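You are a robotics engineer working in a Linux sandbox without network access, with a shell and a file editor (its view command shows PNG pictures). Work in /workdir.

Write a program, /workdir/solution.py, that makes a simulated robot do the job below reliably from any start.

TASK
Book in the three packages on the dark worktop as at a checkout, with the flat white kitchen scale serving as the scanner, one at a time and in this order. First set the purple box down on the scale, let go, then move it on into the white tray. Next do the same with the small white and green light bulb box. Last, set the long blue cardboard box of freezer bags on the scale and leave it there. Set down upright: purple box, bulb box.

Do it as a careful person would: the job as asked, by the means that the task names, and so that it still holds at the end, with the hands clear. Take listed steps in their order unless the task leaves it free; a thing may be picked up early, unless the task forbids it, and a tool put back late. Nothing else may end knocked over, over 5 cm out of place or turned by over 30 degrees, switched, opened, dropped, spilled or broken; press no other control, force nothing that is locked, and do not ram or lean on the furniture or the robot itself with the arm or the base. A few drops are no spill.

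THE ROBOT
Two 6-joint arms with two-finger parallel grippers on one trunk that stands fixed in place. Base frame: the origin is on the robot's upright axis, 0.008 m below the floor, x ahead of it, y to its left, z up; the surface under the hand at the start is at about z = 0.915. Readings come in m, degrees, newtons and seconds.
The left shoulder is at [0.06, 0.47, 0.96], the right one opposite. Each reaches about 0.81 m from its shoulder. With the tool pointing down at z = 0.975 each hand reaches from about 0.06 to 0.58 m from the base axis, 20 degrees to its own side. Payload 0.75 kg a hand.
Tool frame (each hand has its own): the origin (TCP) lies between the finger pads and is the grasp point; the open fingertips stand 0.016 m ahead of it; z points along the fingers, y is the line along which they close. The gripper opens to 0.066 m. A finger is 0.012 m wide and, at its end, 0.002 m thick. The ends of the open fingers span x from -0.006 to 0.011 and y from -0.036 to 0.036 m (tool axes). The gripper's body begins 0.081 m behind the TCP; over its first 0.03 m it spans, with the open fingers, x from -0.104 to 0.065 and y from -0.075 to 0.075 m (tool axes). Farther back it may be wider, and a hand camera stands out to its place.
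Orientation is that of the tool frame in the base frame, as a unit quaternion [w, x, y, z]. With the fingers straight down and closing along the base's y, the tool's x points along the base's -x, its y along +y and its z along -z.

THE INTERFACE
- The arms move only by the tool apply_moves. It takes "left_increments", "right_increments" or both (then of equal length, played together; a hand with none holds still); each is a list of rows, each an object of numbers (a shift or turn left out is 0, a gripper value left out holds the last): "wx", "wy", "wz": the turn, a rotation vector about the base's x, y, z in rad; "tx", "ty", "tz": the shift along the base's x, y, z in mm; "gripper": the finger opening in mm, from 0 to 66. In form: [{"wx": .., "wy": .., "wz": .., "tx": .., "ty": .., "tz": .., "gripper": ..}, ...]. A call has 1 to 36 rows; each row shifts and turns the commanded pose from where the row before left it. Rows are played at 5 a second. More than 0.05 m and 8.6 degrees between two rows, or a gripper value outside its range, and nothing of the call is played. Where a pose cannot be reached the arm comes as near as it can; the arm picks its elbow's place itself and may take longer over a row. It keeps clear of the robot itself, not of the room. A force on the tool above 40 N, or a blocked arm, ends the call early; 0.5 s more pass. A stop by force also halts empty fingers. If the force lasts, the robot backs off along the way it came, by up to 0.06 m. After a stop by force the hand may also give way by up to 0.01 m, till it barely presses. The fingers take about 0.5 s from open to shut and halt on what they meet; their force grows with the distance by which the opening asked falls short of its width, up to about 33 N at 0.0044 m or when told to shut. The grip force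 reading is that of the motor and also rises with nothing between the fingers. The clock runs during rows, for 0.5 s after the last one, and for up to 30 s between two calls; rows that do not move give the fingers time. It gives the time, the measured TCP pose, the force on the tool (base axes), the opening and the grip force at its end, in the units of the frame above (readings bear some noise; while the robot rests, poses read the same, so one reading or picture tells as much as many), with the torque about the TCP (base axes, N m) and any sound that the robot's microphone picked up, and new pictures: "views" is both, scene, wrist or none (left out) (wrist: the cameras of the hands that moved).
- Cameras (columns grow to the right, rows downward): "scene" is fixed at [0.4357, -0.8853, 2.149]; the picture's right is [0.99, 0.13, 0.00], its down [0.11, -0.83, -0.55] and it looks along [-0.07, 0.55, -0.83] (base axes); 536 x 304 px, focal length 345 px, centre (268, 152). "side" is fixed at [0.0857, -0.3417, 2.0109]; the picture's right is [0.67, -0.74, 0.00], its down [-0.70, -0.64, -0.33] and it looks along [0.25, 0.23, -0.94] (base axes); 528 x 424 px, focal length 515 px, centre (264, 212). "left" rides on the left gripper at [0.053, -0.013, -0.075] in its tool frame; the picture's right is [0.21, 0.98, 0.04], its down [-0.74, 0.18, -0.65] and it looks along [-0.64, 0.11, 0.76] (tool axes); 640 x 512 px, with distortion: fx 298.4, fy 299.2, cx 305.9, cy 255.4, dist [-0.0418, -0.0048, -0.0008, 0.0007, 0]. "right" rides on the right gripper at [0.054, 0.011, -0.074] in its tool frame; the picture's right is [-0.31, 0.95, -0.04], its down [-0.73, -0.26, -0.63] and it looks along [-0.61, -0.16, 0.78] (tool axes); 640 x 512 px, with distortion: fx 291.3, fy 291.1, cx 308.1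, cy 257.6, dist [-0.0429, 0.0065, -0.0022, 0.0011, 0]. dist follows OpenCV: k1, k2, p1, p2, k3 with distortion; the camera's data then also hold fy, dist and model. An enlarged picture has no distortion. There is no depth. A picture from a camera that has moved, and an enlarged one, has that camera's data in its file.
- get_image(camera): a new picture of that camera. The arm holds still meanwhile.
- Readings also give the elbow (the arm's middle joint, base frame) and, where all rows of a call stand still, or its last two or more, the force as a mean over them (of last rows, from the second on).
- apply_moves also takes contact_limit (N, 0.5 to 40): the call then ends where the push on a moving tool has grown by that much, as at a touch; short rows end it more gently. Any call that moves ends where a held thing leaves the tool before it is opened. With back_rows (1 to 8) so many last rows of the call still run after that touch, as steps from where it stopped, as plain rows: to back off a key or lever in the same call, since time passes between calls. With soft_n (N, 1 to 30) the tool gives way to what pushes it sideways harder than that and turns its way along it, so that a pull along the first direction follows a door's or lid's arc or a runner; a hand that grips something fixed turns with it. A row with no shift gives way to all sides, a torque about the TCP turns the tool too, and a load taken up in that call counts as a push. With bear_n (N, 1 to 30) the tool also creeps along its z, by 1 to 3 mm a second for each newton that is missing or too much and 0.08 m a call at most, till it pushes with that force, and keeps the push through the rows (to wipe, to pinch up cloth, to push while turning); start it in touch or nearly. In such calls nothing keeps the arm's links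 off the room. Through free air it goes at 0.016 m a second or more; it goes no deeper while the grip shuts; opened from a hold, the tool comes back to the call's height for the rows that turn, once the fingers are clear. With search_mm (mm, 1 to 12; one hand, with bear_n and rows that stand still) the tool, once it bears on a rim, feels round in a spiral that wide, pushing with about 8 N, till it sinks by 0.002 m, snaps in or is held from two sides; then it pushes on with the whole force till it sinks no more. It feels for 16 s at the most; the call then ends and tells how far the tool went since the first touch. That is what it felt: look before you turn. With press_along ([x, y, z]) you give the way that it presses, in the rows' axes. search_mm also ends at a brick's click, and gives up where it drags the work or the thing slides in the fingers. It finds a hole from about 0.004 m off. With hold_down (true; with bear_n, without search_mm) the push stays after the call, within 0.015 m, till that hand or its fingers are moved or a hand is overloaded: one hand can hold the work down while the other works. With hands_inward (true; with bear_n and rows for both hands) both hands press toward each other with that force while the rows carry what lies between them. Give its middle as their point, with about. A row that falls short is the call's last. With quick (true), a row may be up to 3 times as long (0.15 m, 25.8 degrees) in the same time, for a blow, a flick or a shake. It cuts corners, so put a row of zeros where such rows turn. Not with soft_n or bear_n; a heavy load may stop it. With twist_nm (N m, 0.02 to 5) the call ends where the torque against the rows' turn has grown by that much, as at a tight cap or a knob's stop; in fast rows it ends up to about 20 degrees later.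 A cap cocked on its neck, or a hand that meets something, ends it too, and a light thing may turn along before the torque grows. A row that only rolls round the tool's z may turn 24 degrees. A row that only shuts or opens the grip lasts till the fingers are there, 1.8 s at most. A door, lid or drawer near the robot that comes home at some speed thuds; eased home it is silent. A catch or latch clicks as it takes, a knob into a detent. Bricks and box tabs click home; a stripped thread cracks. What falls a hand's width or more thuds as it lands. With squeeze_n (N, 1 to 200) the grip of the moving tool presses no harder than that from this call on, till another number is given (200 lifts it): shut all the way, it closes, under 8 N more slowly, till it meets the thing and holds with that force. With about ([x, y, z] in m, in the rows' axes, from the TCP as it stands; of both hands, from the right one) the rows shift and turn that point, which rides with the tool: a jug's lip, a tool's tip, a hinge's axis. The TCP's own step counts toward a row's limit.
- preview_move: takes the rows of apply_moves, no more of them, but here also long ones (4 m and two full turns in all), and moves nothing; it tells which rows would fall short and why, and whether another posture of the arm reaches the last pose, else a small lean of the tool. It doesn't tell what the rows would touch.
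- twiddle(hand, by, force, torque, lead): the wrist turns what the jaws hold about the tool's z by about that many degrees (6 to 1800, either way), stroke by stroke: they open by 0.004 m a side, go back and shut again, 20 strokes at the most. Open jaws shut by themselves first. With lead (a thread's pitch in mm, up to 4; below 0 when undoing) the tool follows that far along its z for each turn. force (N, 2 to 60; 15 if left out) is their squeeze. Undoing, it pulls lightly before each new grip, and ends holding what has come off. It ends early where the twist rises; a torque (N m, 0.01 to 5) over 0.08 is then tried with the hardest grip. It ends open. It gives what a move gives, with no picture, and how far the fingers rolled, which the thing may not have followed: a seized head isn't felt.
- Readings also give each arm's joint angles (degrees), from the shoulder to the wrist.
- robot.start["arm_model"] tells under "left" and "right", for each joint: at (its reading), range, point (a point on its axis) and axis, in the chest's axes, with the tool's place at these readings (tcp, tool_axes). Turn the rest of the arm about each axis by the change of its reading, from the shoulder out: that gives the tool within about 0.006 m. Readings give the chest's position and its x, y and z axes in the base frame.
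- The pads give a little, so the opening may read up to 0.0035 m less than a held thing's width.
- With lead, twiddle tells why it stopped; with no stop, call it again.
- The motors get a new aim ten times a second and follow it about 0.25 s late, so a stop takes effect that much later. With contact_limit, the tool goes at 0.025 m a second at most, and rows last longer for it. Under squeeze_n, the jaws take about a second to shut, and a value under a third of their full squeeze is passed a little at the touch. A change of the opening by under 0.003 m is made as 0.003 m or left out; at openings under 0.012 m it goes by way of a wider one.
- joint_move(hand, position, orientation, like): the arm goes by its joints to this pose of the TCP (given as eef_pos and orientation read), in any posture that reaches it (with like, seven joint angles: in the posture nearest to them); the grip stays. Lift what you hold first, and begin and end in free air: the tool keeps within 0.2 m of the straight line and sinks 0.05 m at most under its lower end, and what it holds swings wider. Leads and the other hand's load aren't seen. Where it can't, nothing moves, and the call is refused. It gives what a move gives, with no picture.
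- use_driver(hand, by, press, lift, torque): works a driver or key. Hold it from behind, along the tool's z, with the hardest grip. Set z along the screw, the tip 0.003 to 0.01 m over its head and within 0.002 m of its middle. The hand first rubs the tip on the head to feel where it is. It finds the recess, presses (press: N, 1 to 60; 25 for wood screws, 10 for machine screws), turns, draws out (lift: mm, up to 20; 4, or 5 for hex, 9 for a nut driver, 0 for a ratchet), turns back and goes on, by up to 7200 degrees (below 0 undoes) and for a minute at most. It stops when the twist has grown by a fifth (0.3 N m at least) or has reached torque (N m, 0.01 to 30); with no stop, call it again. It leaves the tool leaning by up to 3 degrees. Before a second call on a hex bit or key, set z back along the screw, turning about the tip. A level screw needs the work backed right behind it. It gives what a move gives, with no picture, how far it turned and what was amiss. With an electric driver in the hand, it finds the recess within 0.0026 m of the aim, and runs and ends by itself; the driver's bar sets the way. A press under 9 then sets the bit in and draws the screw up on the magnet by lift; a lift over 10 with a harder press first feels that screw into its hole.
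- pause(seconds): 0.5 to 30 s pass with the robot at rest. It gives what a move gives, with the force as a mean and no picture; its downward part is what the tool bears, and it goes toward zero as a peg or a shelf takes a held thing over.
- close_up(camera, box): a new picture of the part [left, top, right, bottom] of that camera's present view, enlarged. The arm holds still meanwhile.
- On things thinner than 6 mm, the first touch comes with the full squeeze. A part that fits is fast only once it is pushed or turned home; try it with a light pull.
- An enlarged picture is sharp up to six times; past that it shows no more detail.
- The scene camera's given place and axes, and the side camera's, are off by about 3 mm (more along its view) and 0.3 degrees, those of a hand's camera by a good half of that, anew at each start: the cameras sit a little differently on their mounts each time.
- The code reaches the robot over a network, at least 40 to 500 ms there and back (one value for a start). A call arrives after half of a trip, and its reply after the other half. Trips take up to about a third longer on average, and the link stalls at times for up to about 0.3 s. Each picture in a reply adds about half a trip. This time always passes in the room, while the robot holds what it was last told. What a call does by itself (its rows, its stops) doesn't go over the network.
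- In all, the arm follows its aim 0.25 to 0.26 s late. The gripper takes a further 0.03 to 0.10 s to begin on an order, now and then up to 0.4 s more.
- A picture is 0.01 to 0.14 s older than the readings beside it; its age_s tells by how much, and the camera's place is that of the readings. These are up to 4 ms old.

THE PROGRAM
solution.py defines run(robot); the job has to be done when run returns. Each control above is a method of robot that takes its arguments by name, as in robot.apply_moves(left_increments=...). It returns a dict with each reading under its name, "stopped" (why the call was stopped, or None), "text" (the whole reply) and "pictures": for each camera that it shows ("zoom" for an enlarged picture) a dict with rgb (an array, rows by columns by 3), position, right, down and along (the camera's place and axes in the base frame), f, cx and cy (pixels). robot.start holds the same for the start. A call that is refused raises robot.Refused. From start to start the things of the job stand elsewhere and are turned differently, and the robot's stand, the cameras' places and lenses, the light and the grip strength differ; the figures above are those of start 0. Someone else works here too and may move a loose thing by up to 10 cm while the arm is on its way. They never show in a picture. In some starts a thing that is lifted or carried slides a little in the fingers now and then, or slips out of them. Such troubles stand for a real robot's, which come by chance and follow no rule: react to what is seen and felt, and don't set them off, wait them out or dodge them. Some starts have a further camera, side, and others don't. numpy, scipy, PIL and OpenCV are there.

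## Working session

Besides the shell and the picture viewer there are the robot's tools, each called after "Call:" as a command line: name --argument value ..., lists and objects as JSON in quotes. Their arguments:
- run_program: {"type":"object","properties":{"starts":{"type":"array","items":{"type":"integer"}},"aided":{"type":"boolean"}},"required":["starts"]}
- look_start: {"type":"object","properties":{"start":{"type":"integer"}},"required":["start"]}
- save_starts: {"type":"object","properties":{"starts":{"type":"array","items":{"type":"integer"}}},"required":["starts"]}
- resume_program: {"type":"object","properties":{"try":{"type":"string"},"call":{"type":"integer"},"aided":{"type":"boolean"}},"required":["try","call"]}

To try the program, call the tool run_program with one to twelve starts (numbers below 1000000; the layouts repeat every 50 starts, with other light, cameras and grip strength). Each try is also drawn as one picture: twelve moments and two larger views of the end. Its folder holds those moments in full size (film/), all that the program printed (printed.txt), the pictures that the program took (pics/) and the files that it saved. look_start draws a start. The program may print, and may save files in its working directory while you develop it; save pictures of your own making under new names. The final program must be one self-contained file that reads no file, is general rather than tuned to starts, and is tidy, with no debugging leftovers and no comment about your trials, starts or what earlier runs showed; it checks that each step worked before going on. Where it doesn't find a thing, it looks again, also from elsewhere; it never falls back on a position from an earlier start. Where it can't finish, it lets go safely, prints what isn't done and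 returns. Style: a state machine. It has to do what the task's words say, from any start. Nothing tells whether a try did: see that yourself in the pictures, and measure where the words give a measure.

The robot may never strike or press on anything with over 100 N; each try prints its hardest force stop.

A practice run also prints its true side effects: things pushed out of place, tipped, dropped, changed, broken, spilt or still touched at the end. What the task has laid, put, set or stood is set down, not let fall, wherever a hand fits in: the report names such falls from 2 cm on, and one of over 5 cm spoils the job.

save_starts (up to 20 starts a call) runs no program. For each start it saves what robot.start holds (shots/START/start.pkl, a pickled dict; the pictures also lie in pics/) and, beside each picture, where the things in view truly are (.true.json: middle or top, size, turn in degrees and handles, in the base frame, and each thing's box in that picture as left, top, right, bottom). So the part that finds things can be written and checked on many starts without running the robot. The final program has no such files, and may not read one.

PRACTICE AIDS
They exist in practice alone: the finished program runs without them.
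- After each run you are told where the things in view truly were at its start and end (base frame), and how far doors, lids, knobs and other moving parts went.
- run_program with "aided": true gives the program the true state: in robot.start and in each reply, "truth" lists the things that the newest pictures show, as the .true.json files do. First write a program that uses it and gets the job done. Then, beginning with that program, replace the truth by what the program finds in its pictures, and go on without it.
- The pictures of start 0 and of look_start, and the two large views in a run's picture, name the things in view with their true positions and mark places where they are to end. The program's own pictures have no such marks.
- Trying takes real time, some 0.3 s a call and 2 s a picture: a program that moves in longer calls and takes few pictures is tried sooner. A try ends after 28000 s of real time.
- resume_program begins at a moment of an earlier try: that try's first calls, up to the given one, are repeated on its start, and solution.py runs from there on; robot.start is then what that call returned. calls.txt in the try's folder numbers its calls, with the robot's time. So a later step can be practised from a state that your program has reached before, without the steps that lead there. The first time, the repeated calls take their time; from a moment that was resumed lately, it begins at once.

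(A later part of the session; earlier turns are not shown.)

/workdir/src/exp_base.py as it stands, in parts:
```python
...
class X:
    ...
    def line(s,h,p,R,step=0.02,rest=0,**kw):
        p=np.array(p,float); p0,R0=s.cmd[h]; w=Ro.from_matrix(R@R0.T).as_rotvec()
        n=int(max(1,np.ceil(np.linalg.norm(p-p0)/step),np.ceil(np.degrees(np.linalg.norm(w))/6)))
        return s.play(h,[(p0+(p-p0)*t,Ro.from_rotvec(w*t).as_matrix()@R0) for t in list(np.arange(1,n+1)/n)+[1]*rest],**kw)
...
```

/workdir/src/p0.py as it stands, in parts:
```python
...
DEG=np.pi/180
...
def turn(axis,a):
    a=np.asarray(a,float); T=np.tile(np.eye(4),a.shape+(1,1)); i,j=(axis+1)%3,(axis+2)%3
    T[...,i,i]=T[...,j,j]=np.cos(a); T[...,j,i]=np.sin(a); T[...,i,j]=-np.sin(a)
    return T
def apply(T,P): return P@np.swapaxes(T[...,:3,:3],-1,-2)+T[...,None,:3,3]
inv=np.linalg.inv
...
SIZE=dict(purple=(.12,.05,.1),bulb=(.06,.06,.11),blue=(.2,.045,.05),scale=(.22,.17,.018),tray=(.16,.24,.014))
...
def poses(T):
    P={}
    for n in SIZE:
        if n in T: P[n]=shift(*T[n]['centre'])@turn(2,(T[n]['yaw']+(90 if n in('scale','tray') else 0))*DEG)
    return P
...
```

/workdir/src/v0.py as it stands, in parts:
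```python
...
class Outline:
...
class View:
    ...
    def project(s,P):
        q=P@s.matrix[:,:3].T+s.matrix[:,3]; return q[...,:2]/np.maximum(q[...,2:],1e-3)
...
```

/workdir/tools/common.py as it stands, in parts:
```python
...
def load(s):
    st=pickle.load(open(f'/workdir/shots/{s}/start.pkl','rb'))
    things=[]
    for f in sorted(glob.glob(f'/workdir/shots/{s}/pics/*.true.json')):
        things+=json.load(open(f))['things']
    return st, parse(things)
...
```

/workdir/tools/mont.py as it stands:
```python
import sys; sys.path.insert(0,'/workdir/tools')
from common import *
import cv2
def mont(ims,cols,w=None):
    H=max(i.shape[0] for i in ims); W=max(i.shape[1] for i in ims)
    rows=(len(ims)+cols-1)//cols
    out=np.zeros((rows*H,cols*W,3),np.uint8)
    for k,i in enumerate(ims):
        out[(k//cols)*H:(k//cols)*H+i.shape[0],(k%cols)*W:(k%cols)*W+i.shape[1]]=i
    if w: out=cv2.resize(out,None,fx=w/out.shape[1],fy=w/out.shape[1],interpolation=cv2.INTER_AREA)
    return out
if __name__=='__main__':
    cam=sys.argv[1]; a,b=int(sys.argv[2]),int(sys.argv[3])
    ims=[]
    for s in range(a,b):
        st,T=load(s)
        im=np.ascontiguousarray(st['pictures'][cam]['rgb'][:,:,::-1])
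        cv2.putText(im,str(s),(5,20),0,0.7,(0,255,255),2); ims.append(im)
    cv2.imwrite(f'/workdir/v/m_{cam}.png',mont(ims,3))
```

View /workdir/v/a.png

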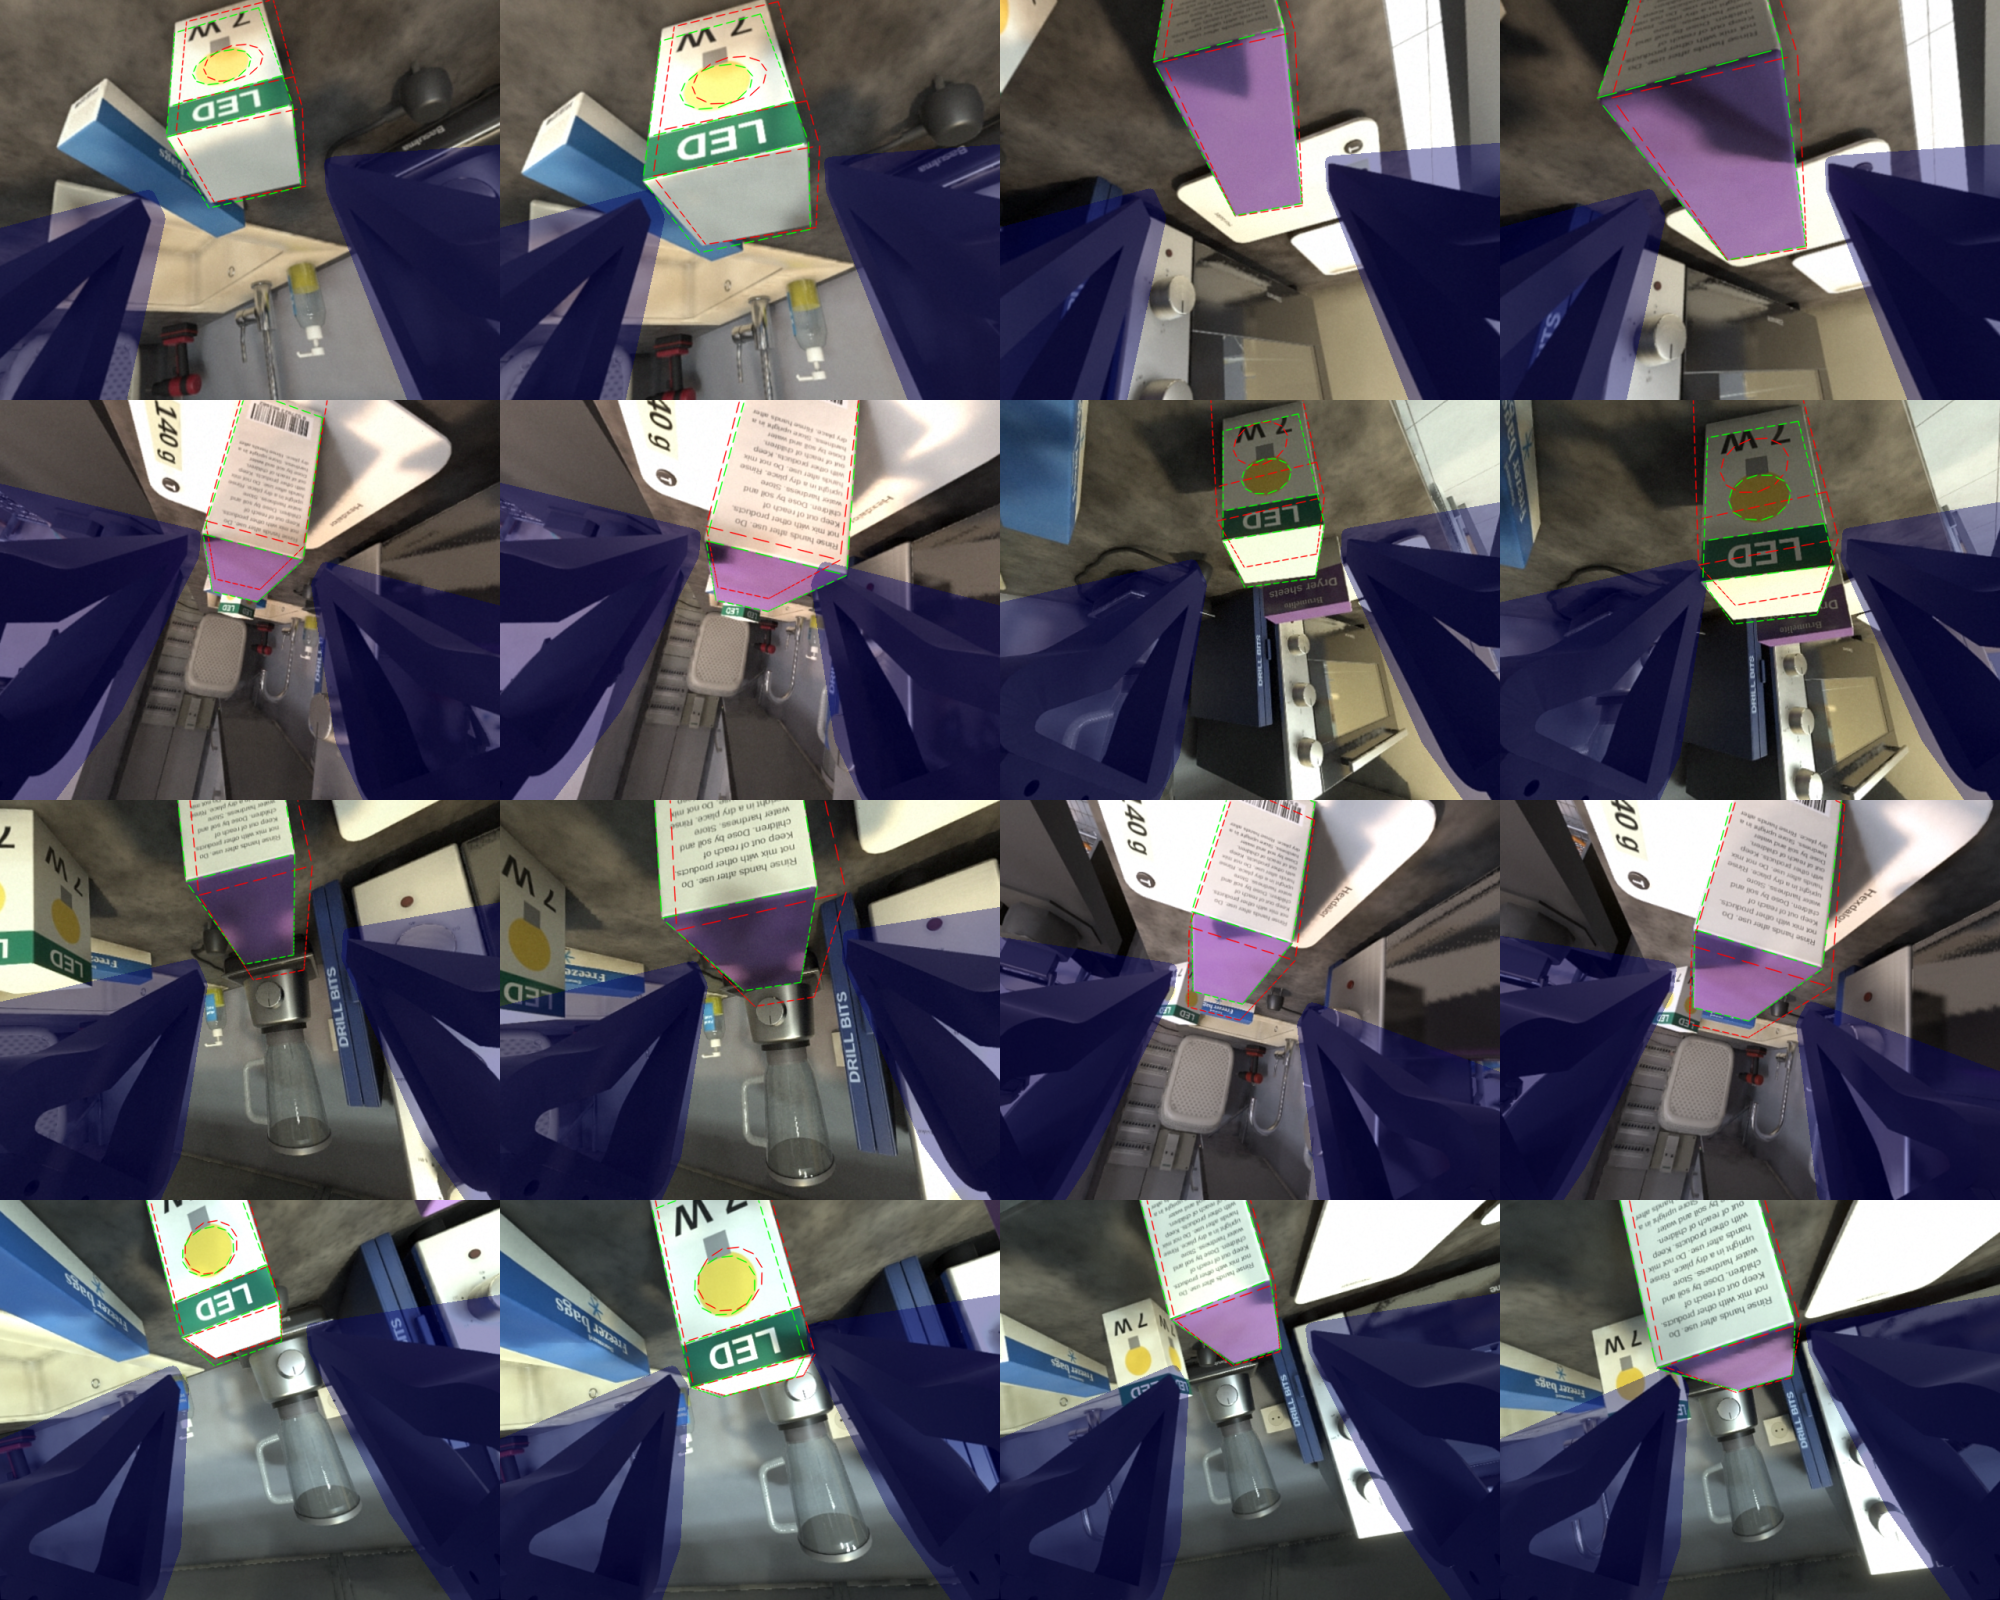

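```bash
cd /workdir && ls . src tools runs shots | head -100 && cat src/v0.py
```

```text
.:
pics
runs
shots
solution.py
src
start0
tools
v

runs:
003_start0
004_start8
005_start20
005_start7
005_start8

shots:
0
1
10
11
12
13
14
15
16
17
18
19
2
20
21
22
23
24
25
26
27
28
29
3
30
31
32
33
34
35
36
37
38
39
4
5
6
7
8
9

src:
exp_base.py
p0.py
v0.py

tools:
common.py
feas.py
fric.py
fric2.py
grip.py
mont.py
ortho.py
showlog.py
t_wrist.py
tips.py
import numpy as np, cv2
from scipy.spatial.transform import Rotation
from p0 import shift,turn,apply,inv,DEG,SIZE
def nudge(pose,steps):
    steps=np.asarray(steps,float); out=np.tile(pose,steps.shape[:-1]+(1,1))
    out[...,:3,:3]=Rotation.from_rotvec(steps[...,3:]).as_matrix()@pose[:3,:3]; out[...,:3,3]+=steps[...,:3]
    return out
class Outline:
    def __init__(s,colour,lines,step=.008):
        s.colour=colour; rows=[]
        for a,b,nl,cl,nr,cr in lines:
            a,b=np.array(a,float),np.array(b,float); n=max(1,round(np.linalg.norm(b-a)/step)); c=np.linspace(a,b,n+1)
            rows+=[np.r_[p,q,nl,nr,cl,cr] for p,q in zip(c,c[1:])]
        r=np.array(rows,'f4'); s.a,s.b,s.nl,s.nr=r[:,0:3],r[:,3:6],r[:,6:9],r[:,9:12]; s.cl,s.cr=r[:,12],r[:,13]
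UP=np.array([0,0,1.])
def carton(size,colour,band,lid,ends,disc=None):
    lines=[]; h=size[2]/2
    for k in range(4):
        n=np.round(turn(2,k*np.pi/2)[:3,0]); t=np.cross(UP,n); c=n*size[k%2]/2; w=size[1-k%2]/2; ink=bool(k%2 or ends)
        P=lambda u,z:c+u*t+z*UP
        ink2=bool(1-k%2 or ends)
        lines+=[(P(w,h),P(-w,h),n,ink,UP,lid),(P(-w,-h),P(w,-h),n,0,-UP,0),(P(w,-h),P(w,h-band),n,0,t,0),(P(w,h-band),P(w,h),n,ink,t,ink2)]
        if ink: lines.append((P(-w,h-band),P(w,h-band),n,1,n,0))
        if disc:
            ring=[P(disc[1]*np.cos(a),disc[0]+disc[2]*np.sin(a)) for a in np.linspace(0,2*np.pi,13)]
            lines+=[(p,q,n,1,n,0) for p,q in zip(ring,ring[1:])]
    return Outline(colour,lines)
def rounded(a,b,r,z):
    pts=[]
    for k,(sx,sy) in enumerate([(1,1),(-1,1),(-1,-1),(1,-1)]):
        pts+=[(sx*(a-r)+r*np.cos(t),sy*(b-r)+r*np.sin(t),z) for t in (k+np.linspace(0,1,4))*np.pi/2]
    return pts+pts[:1]
def plate(size,r,button=None):
    ring=rounded(size[0]/2,size[1]/2,r,size[2]/2); lines=[(p,q,UP,1,UP,0) for p,q in zip(ring,ring[1:])]
    if button:
        ring=[(button[0]+button[2]*np.cos(a),button[1]+button[2]*np.sin(a),size[2]/2+.002) for a in np.linspace(0,2*np.pi,9)]
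        lines+=[(p,q,UP,0,UP,1) for p,q in zip(ring,ring[1:])]*2
    return Outline('white',lines)
MODEL=dict(purple=carton(SIZE['purple'],'purple',.055,1,0),blue=carton(SIZE['blue'],'blue',.0275,1,0),bulb=carton(SIZE['bulb'],'green',.024,0,1,(.006,.017,.017)),
 scale=plate(SIZE['scale'],.02,(-.086,-.055,.009)),tray=plate(SIZE['tray'],.025))
def ramp(x,a,b): return np.clip((x-a)/(b-a),0,1)
def blur(x,s): return cv2.GaussianBlur(x,(0,0),s)
def slopes(x): return cv2.Sobel(x,-1,1,0)/8,cv2.Sobel(x,-1,0,1)/8
class View:
    def __init__(s,p):
        K=np.array([[p['f'],0,p['cx']],[0,p.get('fy',p['f']),p['cy']],[0,0,1]]); rgb=np.ascontiguousarray(p['rgb'])
        if p.get('dist') is not None: rgb=cv2.undistort(rgb,K,np.array(p['dist'],float))
        s.rgb=rgb; s.f=p['f']; s.eye=np.array(p['position']); R=np.array([p['right'],p['down'],p['along']]); s.matrix=K@np.c_[R,-R@s.eye]
        s.free=np.ones(rgb.shape[:2],'f4'); s.cache={}
        soft=blur(rgb.astype('f4'),.9); s.log=np.log(soft+12)
        gx,gy=slopes(soft); xx,yy,xy=(gx*gx).mean(2),(gy*gy).mean(2),(gx*gy).mean(2)
        norm=cv2.dilate(xx+yy,np.ones((5,5)))+(1.+.012*soft.mean(2))**2
        s.lines=np.dstack([(xx-yy)/norm,2*xy/norm])
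    def tint(s,colour):
        if colour=='white': return s.log.mean(2)/.6
        r,b=[(c-np.clip(np.median(c),-.1,.1)) for c in (s.log[...,0]-s.log[...,1],s.log[...,2]-s.log[...,1])]
        if colour=='purple': return ramp(np.minimum(1.3*r,b),.1,.26)
        if colour=='blue': return ramp(np.minimum(-r,2*b),.15,.35)*ramp(-r-.7*b,-.1,.05)
        return np.maximum(ramp(np.minimum(-r,.45-3*b),.12,.32),ramp(np.minimum(-b-1.2*r,1+8*r),.25,.45))
    def field(s,colour,sigma):
        if colour not in s.cache:
            g=np.dstack(slopes(blur(s.tint(colour).astype('f4'),.8)))/.36; m=cv2.dilate(np.linalg.norm(g,axis=2),np.ones((5,5)))
            s.cache[colour]=np.dstack([s.lines,g/np.maximum(m,1)[...,None]])*s.free[...,None]
        key=(colour,round(2*np.log2(max(sigma,.7))))
        if key not in s.cache:
            sg=2**(key[1]/2); s.cache[key]=blur(s.cache[colour],sg)*np.float32(np.hypot(1,sg/1.1))
        return s.cache[key]
    def project(s,P):
        q=P@s.matrix[:,:3].T+s.matrix[:,3]; return q[...,:2]/np.maximum(q[...,2:],1e-3)
    def hide(s,P,grow=0):
        hull=cv2.convexHull(np.clip(s.project(P),-1e4,1e4).astype('i4')); cv2.fillConvexPoly(s.free,hull,0)
        if grow: cv2.polylines(s.free,[hull],True,0,2*grow)
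        s.cache={}
    def score(s,m,poses,slack,parts=False):
        M=(s.matrix@poses).astype('f4'); eye=np.einsum('nji,nj->ni',poses[:,:3,:3],s.eye-poses[:,:3,3]).astype('f4'); dist=np.linalg.norm(eye,axis=1,keepdims=True)
        A=M[:,:,:3]@m.a.T+M[:,:,3:]; B=M[:,:,:3]@m.b.T+M[:,:,3:]
        za,zb=np.maximum(A[:,2],1e-3),np.maximum(B[:,2],1e-3); ua,va,ub,vb=A[:,0]/za,A[:,1]/za,B[:,0]/zb,B[:,1]/zb
        u,v,du,dv=(ua+ub)/2,(va+vb)/2,ub-ua,vb-va; L=np.sqrt(du*du+dv*dv)+1e-6; nx,ny=dv/L,-du/L
        w=np.minimum(L*za/s.f,.012)
        vl=np.clip((eye@m.nl.T-(m.a*m.nl).sum(1))/dist/.2,0,1); vr=np.clip((eye@m.nr.T-(m.a*m.nr).sum(1))/dist/.2,0,1)
        F=cv2.remap(s.field(m.colour,slack*s.f/float(np.median(dist))),u,v,cv2.INTER_LINEAR); free=cv2.remap(s.free,u,v,cv2.INTER_NEAREST)
        we=w*np.maximum(vl,vr); wc=w*(vl*m.cl-vr*m.cr); seen=.25+.75*free
        e=(we*free*np.clip(F[...,0]*(nx*nx-ny*ny)+F[...,1]*2*nx*ny,-.3,1.2)).sum(1)/((we*seen).sum(1)+.01)
        c=(wc*free*np.clip(F[...,2]*nx+F[...,3]*ny,-1.2,1.2)).sum(1)/((np.abs(wc)*seen).sum(1)+.01)
        return (e,c) if parts else (e+c)/2
rng=np.random.default_rng(0)
def fit(m,views,pose,spread,slacks=(.008,.004,.002,.001,.0005),n=200,it=5,pull=.004):
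    spread=np.array(spread,float); mean=np.zeros(6); cov=np.eye(6); k=n//6; w=np.log(k+.5)-np.log(np.arange(1,k+1)); w/=w.sum()
    for slack in slacks:
        for _ in range(it):
            X=mean+rng.standard_normal((n,6))@np.linalg.cholesky(cov+1e-8*np.eye(6)).T; P=nudge(pose,X*spread)
            sc=np.mean([v.score(m,P,slack) for v in views],0)-pull*(X**2*(spread>0)).sum(1)
            D=X[np.argsort(-sc)[:k]]-mean; cov=.3*cov+.7*(D.T*w)@D; mean=mean+w@D
        cov=cov*1.5
    P=nudge(pose,mean*spread); return P,float(np.mean([v.score(m,P[None],slack) for v in views]))
def draw(im,v,m,pose,col):
    eye=apply(inv(pose),v.eye[None])[0]; vis=np.maximum(((eye-m.a)*m.nl).sum(1),((eye-m.a)*m.nr).sum(1))>0
    for a,b in zip(v.project(apply(pose,m.a[vis])),v.project(apply(pose,(m.a*.3+.7*m.b)[vis]))):
        if np.abs(np.r_[a,b]).max()<3000: cv2.line(im,tuple((a*16).astype(int)),tuple((b*16).astype(int)),col,1,cv2.LINE_AA,4)
def finger_hull(side,gap):
    g=gap/2
    return np.array([(x,side*(g+y),z) for x,y,z in [(.008,0,.017),(-.003,0,.017),(.008,.002,.017),(.031,.004,-.04),(.031,.027,-.04),(.022,.024,-.026),(-.027,.004,-.045),(-.027,.027,-.045),(.02,.005,-.07),(.02,.027,-.07),(-.02,.005,-.07)]])
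```

```bash
cd /workdir && cat src/p0.py && cat src/exp_base.py && cat tools/common.py tools/t_wrist.py
```

```text
import numpy as np
from scipy.spatial.transform import Rotation
DEG=np.pi/180
def shift(x=0.,y=0.,z=0.):
    x,y,z=np.broadcast_arrays(x,y,z)
    T=np.tile(np.eye(4),x.shape+(1,1)); T[...,0,3],T[...,1,3],T[...,2,3]=x,y,z
    return T
def turn(axis,a):
    a=np.asarray(a,float); T=np.tile(np.eye(4),a.shape+(1,1)); i,j=(axis+1)%3,(axis+2)%3
    T[...,i,i]=T[...,j,j]=np.cos(a); T[...,j,i]=np.sin(a); T[...,i,j]=-np.sin(a)
    return T
def apply(T,P): return P@np.swapaxes(T[...,:3,:3],-1,-2)+T[...,None,:3,3]
inv=np.linalg.inv
SH={'left':np.array([0.06,0.47,0.96]),'right':np.array([0.06,-0.47,0.96])}
L1,L2,L3=0.3058,0.30,0.1997
def ikb(h,T):
    w=T[...,:3,3]-L3*T[...,:3,2]-SH[h]; az=np.arctan2(w[...,1],w[...,0]); d=np.linalg.norm(w,axis=-1)
    bend=np.arccos(np.clip((d*d-L1*L1-L2*L2)/(2*L1*L2),-1,1)); lean=np.arccos(w[...,2]/d)-np.arctan2(L2*np.sin(bend),L1+L2*np.cos(bend))
    M=turn(1,-lean-bend)@turn(2,-az)@T
    return np.stack([az,lean,bend,np.arctan2(M[...,1,2],M[...,0,2]),np.arccos(np.clip(M[...,2,2],-1,1)),np.arctan2(M[...,2,1],-M[...,2,0])],-1)
FING=[(0,.034,.012,.004),(0,.037,-.002,.007),(.007,.043,-.022,.011),(-.007,.043,-.022,.011),(.016,.049,-.044,.013),(-.016,.049,-.044,.013),(0,.058,-.082,.022),(0,.025,-.082,.022)]
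def balls(h):
    s=1 if h=='right' else -1
    return np.array(FING+[(x,-y,z,r) for x,y,z,r in FING]+[(0,0,-.082,.022),(-.012,0,-.11,.032),(.052,s*.013,-.08,.014),(-.088,0,-.112,.032),(0,0,-.15,.038),(0,0,-.2,.042)])
def boxdist(P,T,size):
    q=np.abs(apply(inv(T),P))-np.array(size)/2
    return np.linalg.norm(np.maximum(q,0),axis=-1)+np.minimum(q.max(-1),0)
def soft(m,w): return np.where(m>0,np.maximum(0,1-m/w)**2,np.inf)
LO=np.array([-170,-80,22,-165,12,-165])*DEG; HI=np.array([170,75,155,165,119,165])*DEG
def strain(h,T):
    q=ikb(h,T); return soft(np.minimum(q-LO,HI-q),np.array([20,15,30,30,15,30])*DEG).sum(-1)
def clear(h,T,obs):
    B=balls(h); P=apply(T,B[:,:3]); return np.min([(boxdist(P,*o)-B[:,3]).min(-1) for o in obs],0)
SIZE=dict(purple=(.12,.05,.1),bulb=(.06,.06,.11),blue=(.2,.045,.05),scale=(.22,.17,.018),tray=(.16,.24,.014))
DEPTH=dict(purple=.028,bulb=.028,blue=.021)
def grip(n,side,tilt): return shift(z=SIZE[n][2]/2-DEPTH[n])@turn(2,side)@turn(1,np.pi-tilt)@shift(z=-.008)
def cost(h,T,obs):
    c=0
    for U in (T,T@shift(z=-.065),shift(z=.035)@T): c=np.maximum(c,strain(h,U)+2*soft(clear(h,U,obs)-.003,.025))
    return c
TILT=np.arange(0,61,5)*DEG
def tiltcost(h,n):
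    B=balls(h)[16:]; m=(boxdist(apply(grip(n,0,TILT),B[:,:3]),np.eye(4),SIZE[n])-B[:,3]).min(-1)
    return soft(m,.015)+((TILT-15*DEG)/(60*DEG))**2
def plan(n,P,obs):
    sides=np.arange(0,360,90 if n=='bulb' else 180)*DEG
    G=grip(n,sides[:,None],TILT[None])
    pick=cost('right',P[n]@G,obs)+tiltcost('right',n)
    u,v,a=[g.ravel() for g in np.meshgrid(np.arange(-.03,.011,.01),np.arange(-.03,.031,.01),np.arange(0,sides[1]/DEG,10)*DEG)]
    S=P['scale']@shift(.018+u,v,.009+SIZE[n][2]/2)@turn(2,a)
    btn=apply(P['scale'],np.array([[-.086,-.055,.012]]))
    sc=(u**2+v**2)/.05**2+soft(boxdist(btn,S,SIZE[n])[:,0]-.015,.02)
    place=cost('right',S[:,None,None]@G,obs)
    tot=sc[:,None]+place.min(1)+pick.min(0)
    out={}
    if n!='blue':
        if n=='purple': D=P['tray']@shift(0,np.array([.05]),-.001+.05)
        else:
            a2=np.arange(0,90,10)*DEG; D=P['tray']@shift(0,-.05,-.001+.055)@turn(2,a2)
        tc=cost('left',D[:,None,None]@G,obs); lp=cost('left',S[:,None,None]@G,obs)+tiltcost('left',n)+tc.min((0,1))
        tot=tot+lp.min((1,2))[:,None]
    i,k=np.unravel_index(np.argmin(tot),tot.shape)
    out.update(cost=tot[i,k],pickcost=pick[:,k].min(),tilt=TILT[k]/DEG,pick=P[n]@G[np.argmin(pick[:,k]),k],spot=S[i],place=S[i]@G[np.argmin(place[i,:,k]),k],uv=(u[i],v[i]))
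    if n!='blue':
        j,k2=np.unravel_index(np.argmin(lp[i]),lp[i].shape); d,j2=np.unravel_index(np.argmin(tc[:,:,k2]),tc.shape[:2])
        out.update(tilt2=TILT[k2]/DEG,grip2=G[j,k2],pick2=S[i]@G[j,k2],spot2=D[d],place2=D[d]@G[j2,k2])
    return out
def poses(T):
    P={}
    for n in SIZE:
        if n in T: P[n]=shift(*T[n]['centre'])@turn(2,(T[n]['yaw']+(90 if n in('scale','tray') else 0))*DEG)
    return P
def room(T):
    d=T['mini oven timer dial']; O=shift(*(np.array(d['centre'])-[0,0,.121]))@turn(2,np.arctan2(d['axis'][1],d['axis'][0]))
    return [(O@shift(0,0,-.5),(3,3,1)),(O@shift(.49,.4,0),(1,1.02,2)),(O@shift(.58,0,0),(1,3,2)),(O@shift(.22,1.07,0),(1,1,2))]
def head(T): return round(float(np.degrees(np.arctan2(-T[0,1],T[1,1]))))
import numpy as np, pickle, time
from scipy.spatial.transform import Rotation as Ro
def toolR(heading,tilt,roll=0):
    return Ro.from_euler('z',heading,degrees=True).as_matrix()@Ro.from_euler('y',-tilt,degrees=True).as_matrix()@np.diag([-1.,1,-1])@Ro.from_euler('z',roll,degrees=True).as_matrix()
SH={'left':np.array([0.06,0.47,0.96]),'right':np.array([0.06,-0.47,0.96])}
L1,L2,L3=0.3058,0.30,0.1997
def ik(h,p,R):
    w=p-L3*R[:,2]-SH[h]; az=np.arctan2(w[1],w[0]); r=np.hypot(w[0],w[1]); d=np.linalg.norm(w)
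    if d>0.6: return None
    bend=np.arccos((d*d-L1*L1-L2*L2)/(2*L1*L2)); lean=np.arctan2(r,w[2])-np.arctan2(L2*np.sin(bend),L1+L2*np.cos(bend))
    F=Ro.from_euler('ZY',[az,lean+bend]).as_matrix()
    return np.r_[az,lean,bend,Ro.from_matrix(F.T@R).as_euler('ZYZ')]
def fk(h,q):
    U=Ro.from_euler('ZY',q[:2]).as_matrix(); F=Ro.from_euler('ZY',[q[0],q[1]+q[2]]).as_matrix(); R=F@Ro.from_euler('ZYZ',q[3:]).as_matrix()
    return SH[h]+L1*U[:,2]+L2*F[:,2]+L3*R[:,2],R
def okq(q): return q is not None and np.degrees(q[4])<120 and abs(q[3])<2.9 and abs(q[5])<2.9 and q[4]>0.15
def parse(things):
    T={}
    for t in things:
        n=t['name']
        if n=='household box': n='blue' if max(t['size'])>0.16 else 'purple'
        elif n=='bulb box': n='bulb'
        elif n=='fruit tray': n='traytop' if 'top' in t else 'tray'
        elif n=='kitchen scale': n='scale'
        elif n=='kitchen scale pan': n='pan'
        T[n]=t
    return T
class X:
    def __init__(s,robot):
        s.robot=robot; s.log=[]; s.r=st=robot.start; s.T=parse(st.get('truth',[]))
        s.cmd={h:s.pose(h) for h in('left','right')}
    def pose(s,h): return np.array(s.r[h+'_eef_pos']),Ro.from_quat(s.r[h+'_orientation'],scalar_first=True).as_matrix()
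    def play(s,h,poses,g=None,tag='',**kw):
        rows=[]; p0,R0=s.cmd[h]
        for p,R in poses:
            row=dict(zip(('tx','ty','tz','wx','wy','wz'),map(float,np.r_[(p-p0)*1000,Ro.from_matrix(R@R0.T).as_rotvec()])))
            if g is not None: row['gripper']=g
            rows.append(row); p0,R0=p,R
        for i in range(0,len(rows),36): r=s.r=s.robot.apply_moves(**{h+'_increments':rows[i:i+36]},**kw)
        s.cmd[h]=(p,R); pm,Rm=s.pose(h)
        print(tag,h,'t',r['time_s'],'at',pm,'err',np.round((pm-p)*1000,1),np.round(Ro.from_matrix(Rm@R.T).as_rotvec(degrees=True),1),'F',r[h+'_contact_force'],'gap',r[h+'_finger_gap'],r[h+'_finger_force'],r['stopped'],{k:v for k,v in r.items() if 'reach' in k or 'sound' in k})
        s.log.append(dict(tag=tag,h=h,cmd=s.cmd[h],r={k:v for k,v in r.items() if k!='pictures'}))
        return r
    def line(s,h,p,R,step=0.02,rest=0,**kw):
        p=np.array(p,float); p0,R0=s.cmd[h]; w=Ro.from_matrix(R@R0.T).as_rotvec()
        n=int(max(1,np.ceil(np.linalg.norm(p-p0)/step),np.ceil(np.degrees(np.linalg.norm(w))/6)))
        return s.play(h,[(p0+(p-p0)*t,Ro.from_rotvec(w*t).as_matrix()@R0) for t in list(np.arange(1,n+1)/n)+[1]*rest],**kw)
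    def joint(s,h,p,R,**kw):
        q0=ik(h,*s.cmd[h]); q1=ik(h,np.array(p,float),R)
        if not okq(q1): print('unreachable',h,p,q1); return None
        P=[fk(h,q0+(q1-q0)*t) for t in np.linspace(0,1,21)]
        n=int(np.ceil(20*max(max(np.linalg.norm(a[0]-b[0])/0.04,Ro.from_matrix(a[1]@b[1].T).magnitude()/0.13) for a,b in zip(P,P[1:]))))+1
        return s.play(h,[fk(h,q0+(q1-q0)*t) for t in list(np.arange(1,n+1)/n)+[1,1]],**kw)
    def snap(s,cam,tag='',box=None):
        r=s.robot.get_image(camera=cam) if box is None else s.robot.close_up(camera=cam,box=box)
        s.T.update(parse(r.get('truth',[])))
        pic=list(r['pictures'].values())[0]
        s.log.append(dict(tag=tag,cam=cam,pic=pic,truth=dict(s.T),r={k:v for k,v in s.r.items() if k!='pictures'}))
    def zoom(s,cam,c,rad,tag=''):
        p=s.robot.start['pictures'][cam]; d=np.array(c)-p['position']; z=d@p['along']
        u=p['cx']+p['f']*(d@p['right'])/z; v=p['cy']+p['f']*(d@p['down'])/z; k=p['f']*rad/z; H,W=p['rgb'].shape[:2]
        s.snap(cam,tag,[int(max(0,u-k)),int(max(0,v-k)),int(min(W,u+k)),int(min(H,v+k))])
    def save(s): pickle.dump(s.log,open('log.pkl','wb'))
import pickle, json, glob, os, numpy as np
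def load(s):
    st=pickle.load(open(f'/workdir/shots/{s}/start.pkl','rb'))
    things=[]
    for f in sorted(glob.glob(f'/workdir/shots/{s}/pics/*.true.json')):
        things+=json.load(open(f))['things']
    return st, parse(things)
def parse(things):
    T={}
    for t in things:
        n=t['name']
        if n=='household box':
            n='blue' if max(t['size'])>0.16 else 'purple'
        elif n=='bulb box': n='bulb'
        elif n=='fruit tray': n='traytop' if 'top' in t else 'tray'
        elif n=='kitchen scale': n='scale'
        elif n=='kitchen scale pan': n='pan'
        T[n]=t
    return T
def starts(): return sorted(int(d) for d in os.listdir('/workdir/shots'))
import sys,time; sys.path+=['tools','src']
from mont import *; from v0 import *; from p0 import poses
np.set_printoptions(precision=1,suppress=True,linewidth=170,floatmode='fixed',sign=' ')
ims=[]
for run in sys.argv[1:]:
  for e in pickle.load(open(run+'/log.pkl','rb')):
    if 'pic' not in e or e['cam'] not in('left','right') or e['tag'].split()[-1] not in('high','hover','near','in','at','back'): continue
    h=e['cam']; n=e['tag'].split()[0]; r=e['r']; T=shift(*r[h+'_eef_pos']); T[:3,:3]=Rotation.from_quat(r[h+'_orientation'],scalar_first=True).as_matrix()
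    t=time.time(); v=View(e['pic'])
    for sd in(-1,1): v.hide(apply(T,finger_hull(sd,r[h+'_finger_gap'])),6)
    P0=poses(e['truth'])[n]; P,sc=fit(MODEL[n],[v],P0,[.008]*3+[4*DEG]*3)
    true=P0@inv(P)@T; E=inv(T)@true
    print(f"{e['tag']:13s}",h[0],f'{sc:.2f}',np.ravel(v.score(MODEL[n],P[None],.0005,True))*10,'tcp err(base)',(true-T)[:3,3]*1000,'rot(base)',Rotation.from_matrix(true[:3,:3]@T[:3,:3].T).as_rotvec(degrees=True),'tool',E[:3,3]*1000,Rotation.from_matrix(E[:3,:3]).as_rotvec(degrees=True),round(time.time()-t,2))
    im=(v.rgb[:,:,::-1]*(.6+.4*v.free[...,None])+(1-v.free[...,None])*[40,0,0]).astype('u1').copy(); draw(im,v,MODEL[n],P0,(0,0,255)); draw(im,v,MODEL[n],P,(0,255,0))
    if e['tag'].split()[-1] in('hover','near'): ims.append(im)
cv2.imwrite('v/a.png',mont(ims,4,2000))
```

```bash
cd /workdir && cat tools/mont.py && cat > tools/rect.py <<'E'
import sys,time; sys.path+=['tools','src']
from mont import *; from v0 import *; from p0 import poses
def bare(size):
    lines=[]; h=size[2]/2
    for k in range(4):
        n=np.round(turn(2,k*np.pi/2)[:3,0]); t=np.cross(UP,n); c=n*size[k%2]/2; w=size[1-k%2]/2
        P=lambda u,z:c+u*t+z*UP
        lines+=[(P(w,h),P(-w,h),n,0,UP,0),(P(-w,-h),P(w,-h),n,0,-UP,0),(P(w,-h),P(w,h),n,0,t,0)]
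    return Outline('white',lines)
ims=[]
for run in sys.argv[2:]:
  for e in pickle.load(open(run+'/log.pkl','rb')):
    if 'pic' not in e : continue
    n=sys.argv[1]
    if n not in e['truth']: continue
    v=View(e['pic']); P0=poses(e['truth'])[n]; size=SIZE[n]
    C=apply(P0,np.array([[x,y,z] for x in(-.5,.5) for y in(-.5,.5) for z in (-.5,.5)])*size); uv=v.project(C); H,W=v.rgb.shape[:2]
    if uv.min()<0 or uv[:,0].max()>W or uv[:,1].max()>H: continue
    if np.ptp(uv,axis=0).max()<90: continue
    P,sc=fit(bare(size),[v],P0,[.006]*3+[2*DEG]*3,slacks=(.004,.002,.001,.0005))
    if sc<.25: continue
    for k in range(4):
        nn=np.round(turn(2,k*np.pi/2)[:3,0]); t=np.cross(UP,nn); c=nn*size[k%2]/2; w=size[1-k%2]/2
        eye=apply(inv(P),v.eye[None])[0]-c
        if eye@nn/np.linalg.norm(eye)<.45: continue
        U,Z=np.meshgrid(np.arange(-w-.005,w+.005,.00025),np.arange(size[2]/2+.005,-size[2]/2-.005,-.00025))
        q=v.project(apply(P,(c+U[...,None]*t+Z[...,None]*UP).reshape(-1,3))).reshape(U.shape+(2,)).astype('f4')
        im=cv2.remap(v.rgb,q[...,0],q[...,1],cv2.INTER_CUBIC)[:,:,::-1].copy()
        for z in range(0,int(size[2]*1000)+1,10): cv2.line(im,(0,20+z*4),(14,20+z*4),(0,0,255),1)
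        cv2.putText(im,f"{e['cam'][:2]} {k} {sc:.2f}",(20,14),0,.5,(0,255,255),1); ims.append(im)
print(len(ims)); cv2.imwrite('v/a.png',mont(ims[:21],7,1960))
E
python tools/rect.py bulb runs/005_start7 runs/005_start20 runs/005_start8
```

```text
import sys; sys.path.insert(0,'/workdir/tools')
from common import *
import cv2
def mont(ims,cols,w=None):
    H=max(i.shape[0] for i in ims); W=max(i.shape[1] for i in ims)
    rows=(len(ims)+cols-1)//cols
    out=np.zeros((rows*H,cols*W,3),np.uint8)
    for k,i in enumerate(ims):
        out[(k//cols)*H:(k//cols)*H+i.shape[0],(k%cols)*W:(k%cols)*W+i.shape[1]]=i
    if w: out=cv2.resize(out,None,fx=w/out.shape[1],fy=w/out.shape[1],interpolation=cv2.INTER_AREA)
    return out
if __name__=='__main__':
    cam=sys.argv[1]; a,b=int(sys.argv[2]),int(sys.argv[3])
    ims=[]
    for s in range(a,b):
        st,T=load(s)
        im=np.ascontiguousarray(st['pictures'][cam]['rgb'][:,:,::-1])
        cv2.putText(im,str(s),(5,20),0,0.7,(0,255,255),2); ims.append(im)
    cv2.imwrite(f'/workdir/v/m_{cam}.png',mont(ims,3))
2
```

View /workdir/v/a.png

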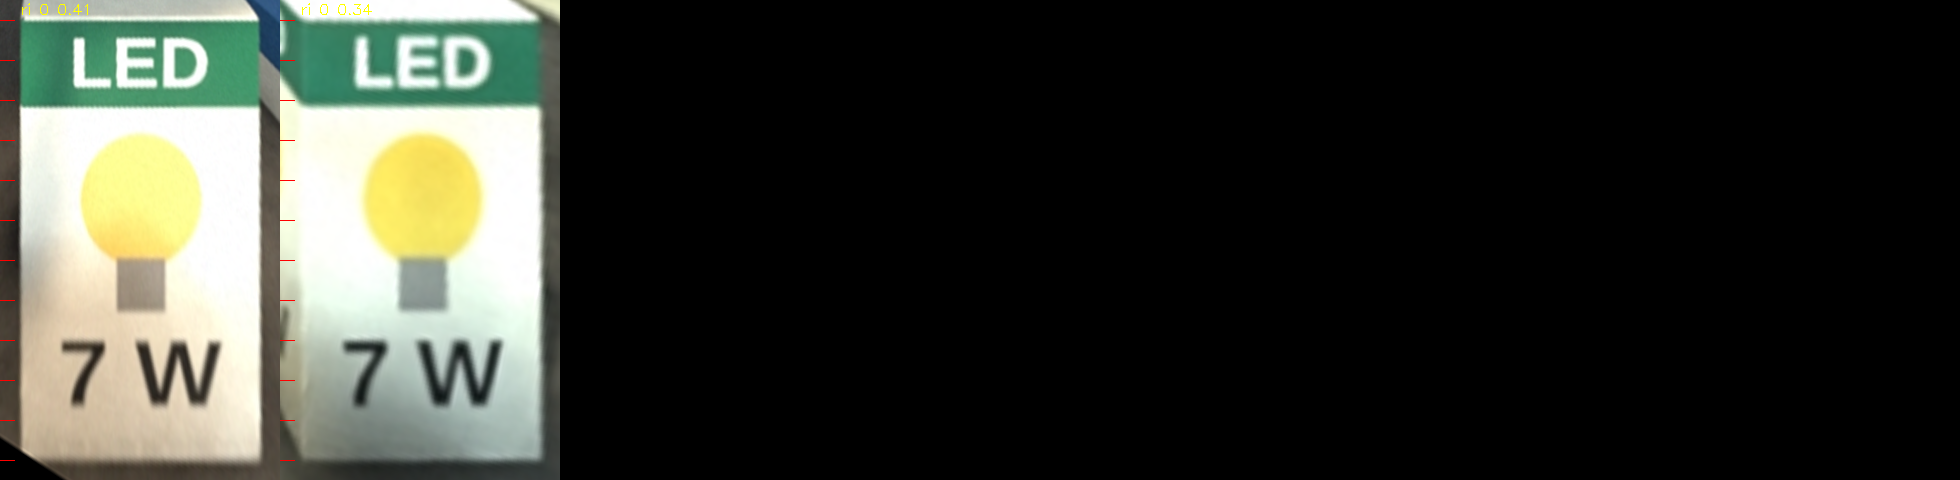

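```bash
cd /workdir && sed -i 's/if np.ptp(uv,axis=0).max()<90/if np.ptp(uv,axis=0).max()<60/; s/if sc<.25/if sc<.2/; s/mont(ims\[:21\],7,1960)/mont(ims[:8],4 if n!="blue" else 2)/' tools/rect.py && python tools/rect.py purple runs/005_start7 runs/005_start20 runs/005_start8 && cp v/a.png v/b.png && python tools/rect.py blue runs/005_start7 runs/005_start20 runs/005_start8
```

```text
15
4
```

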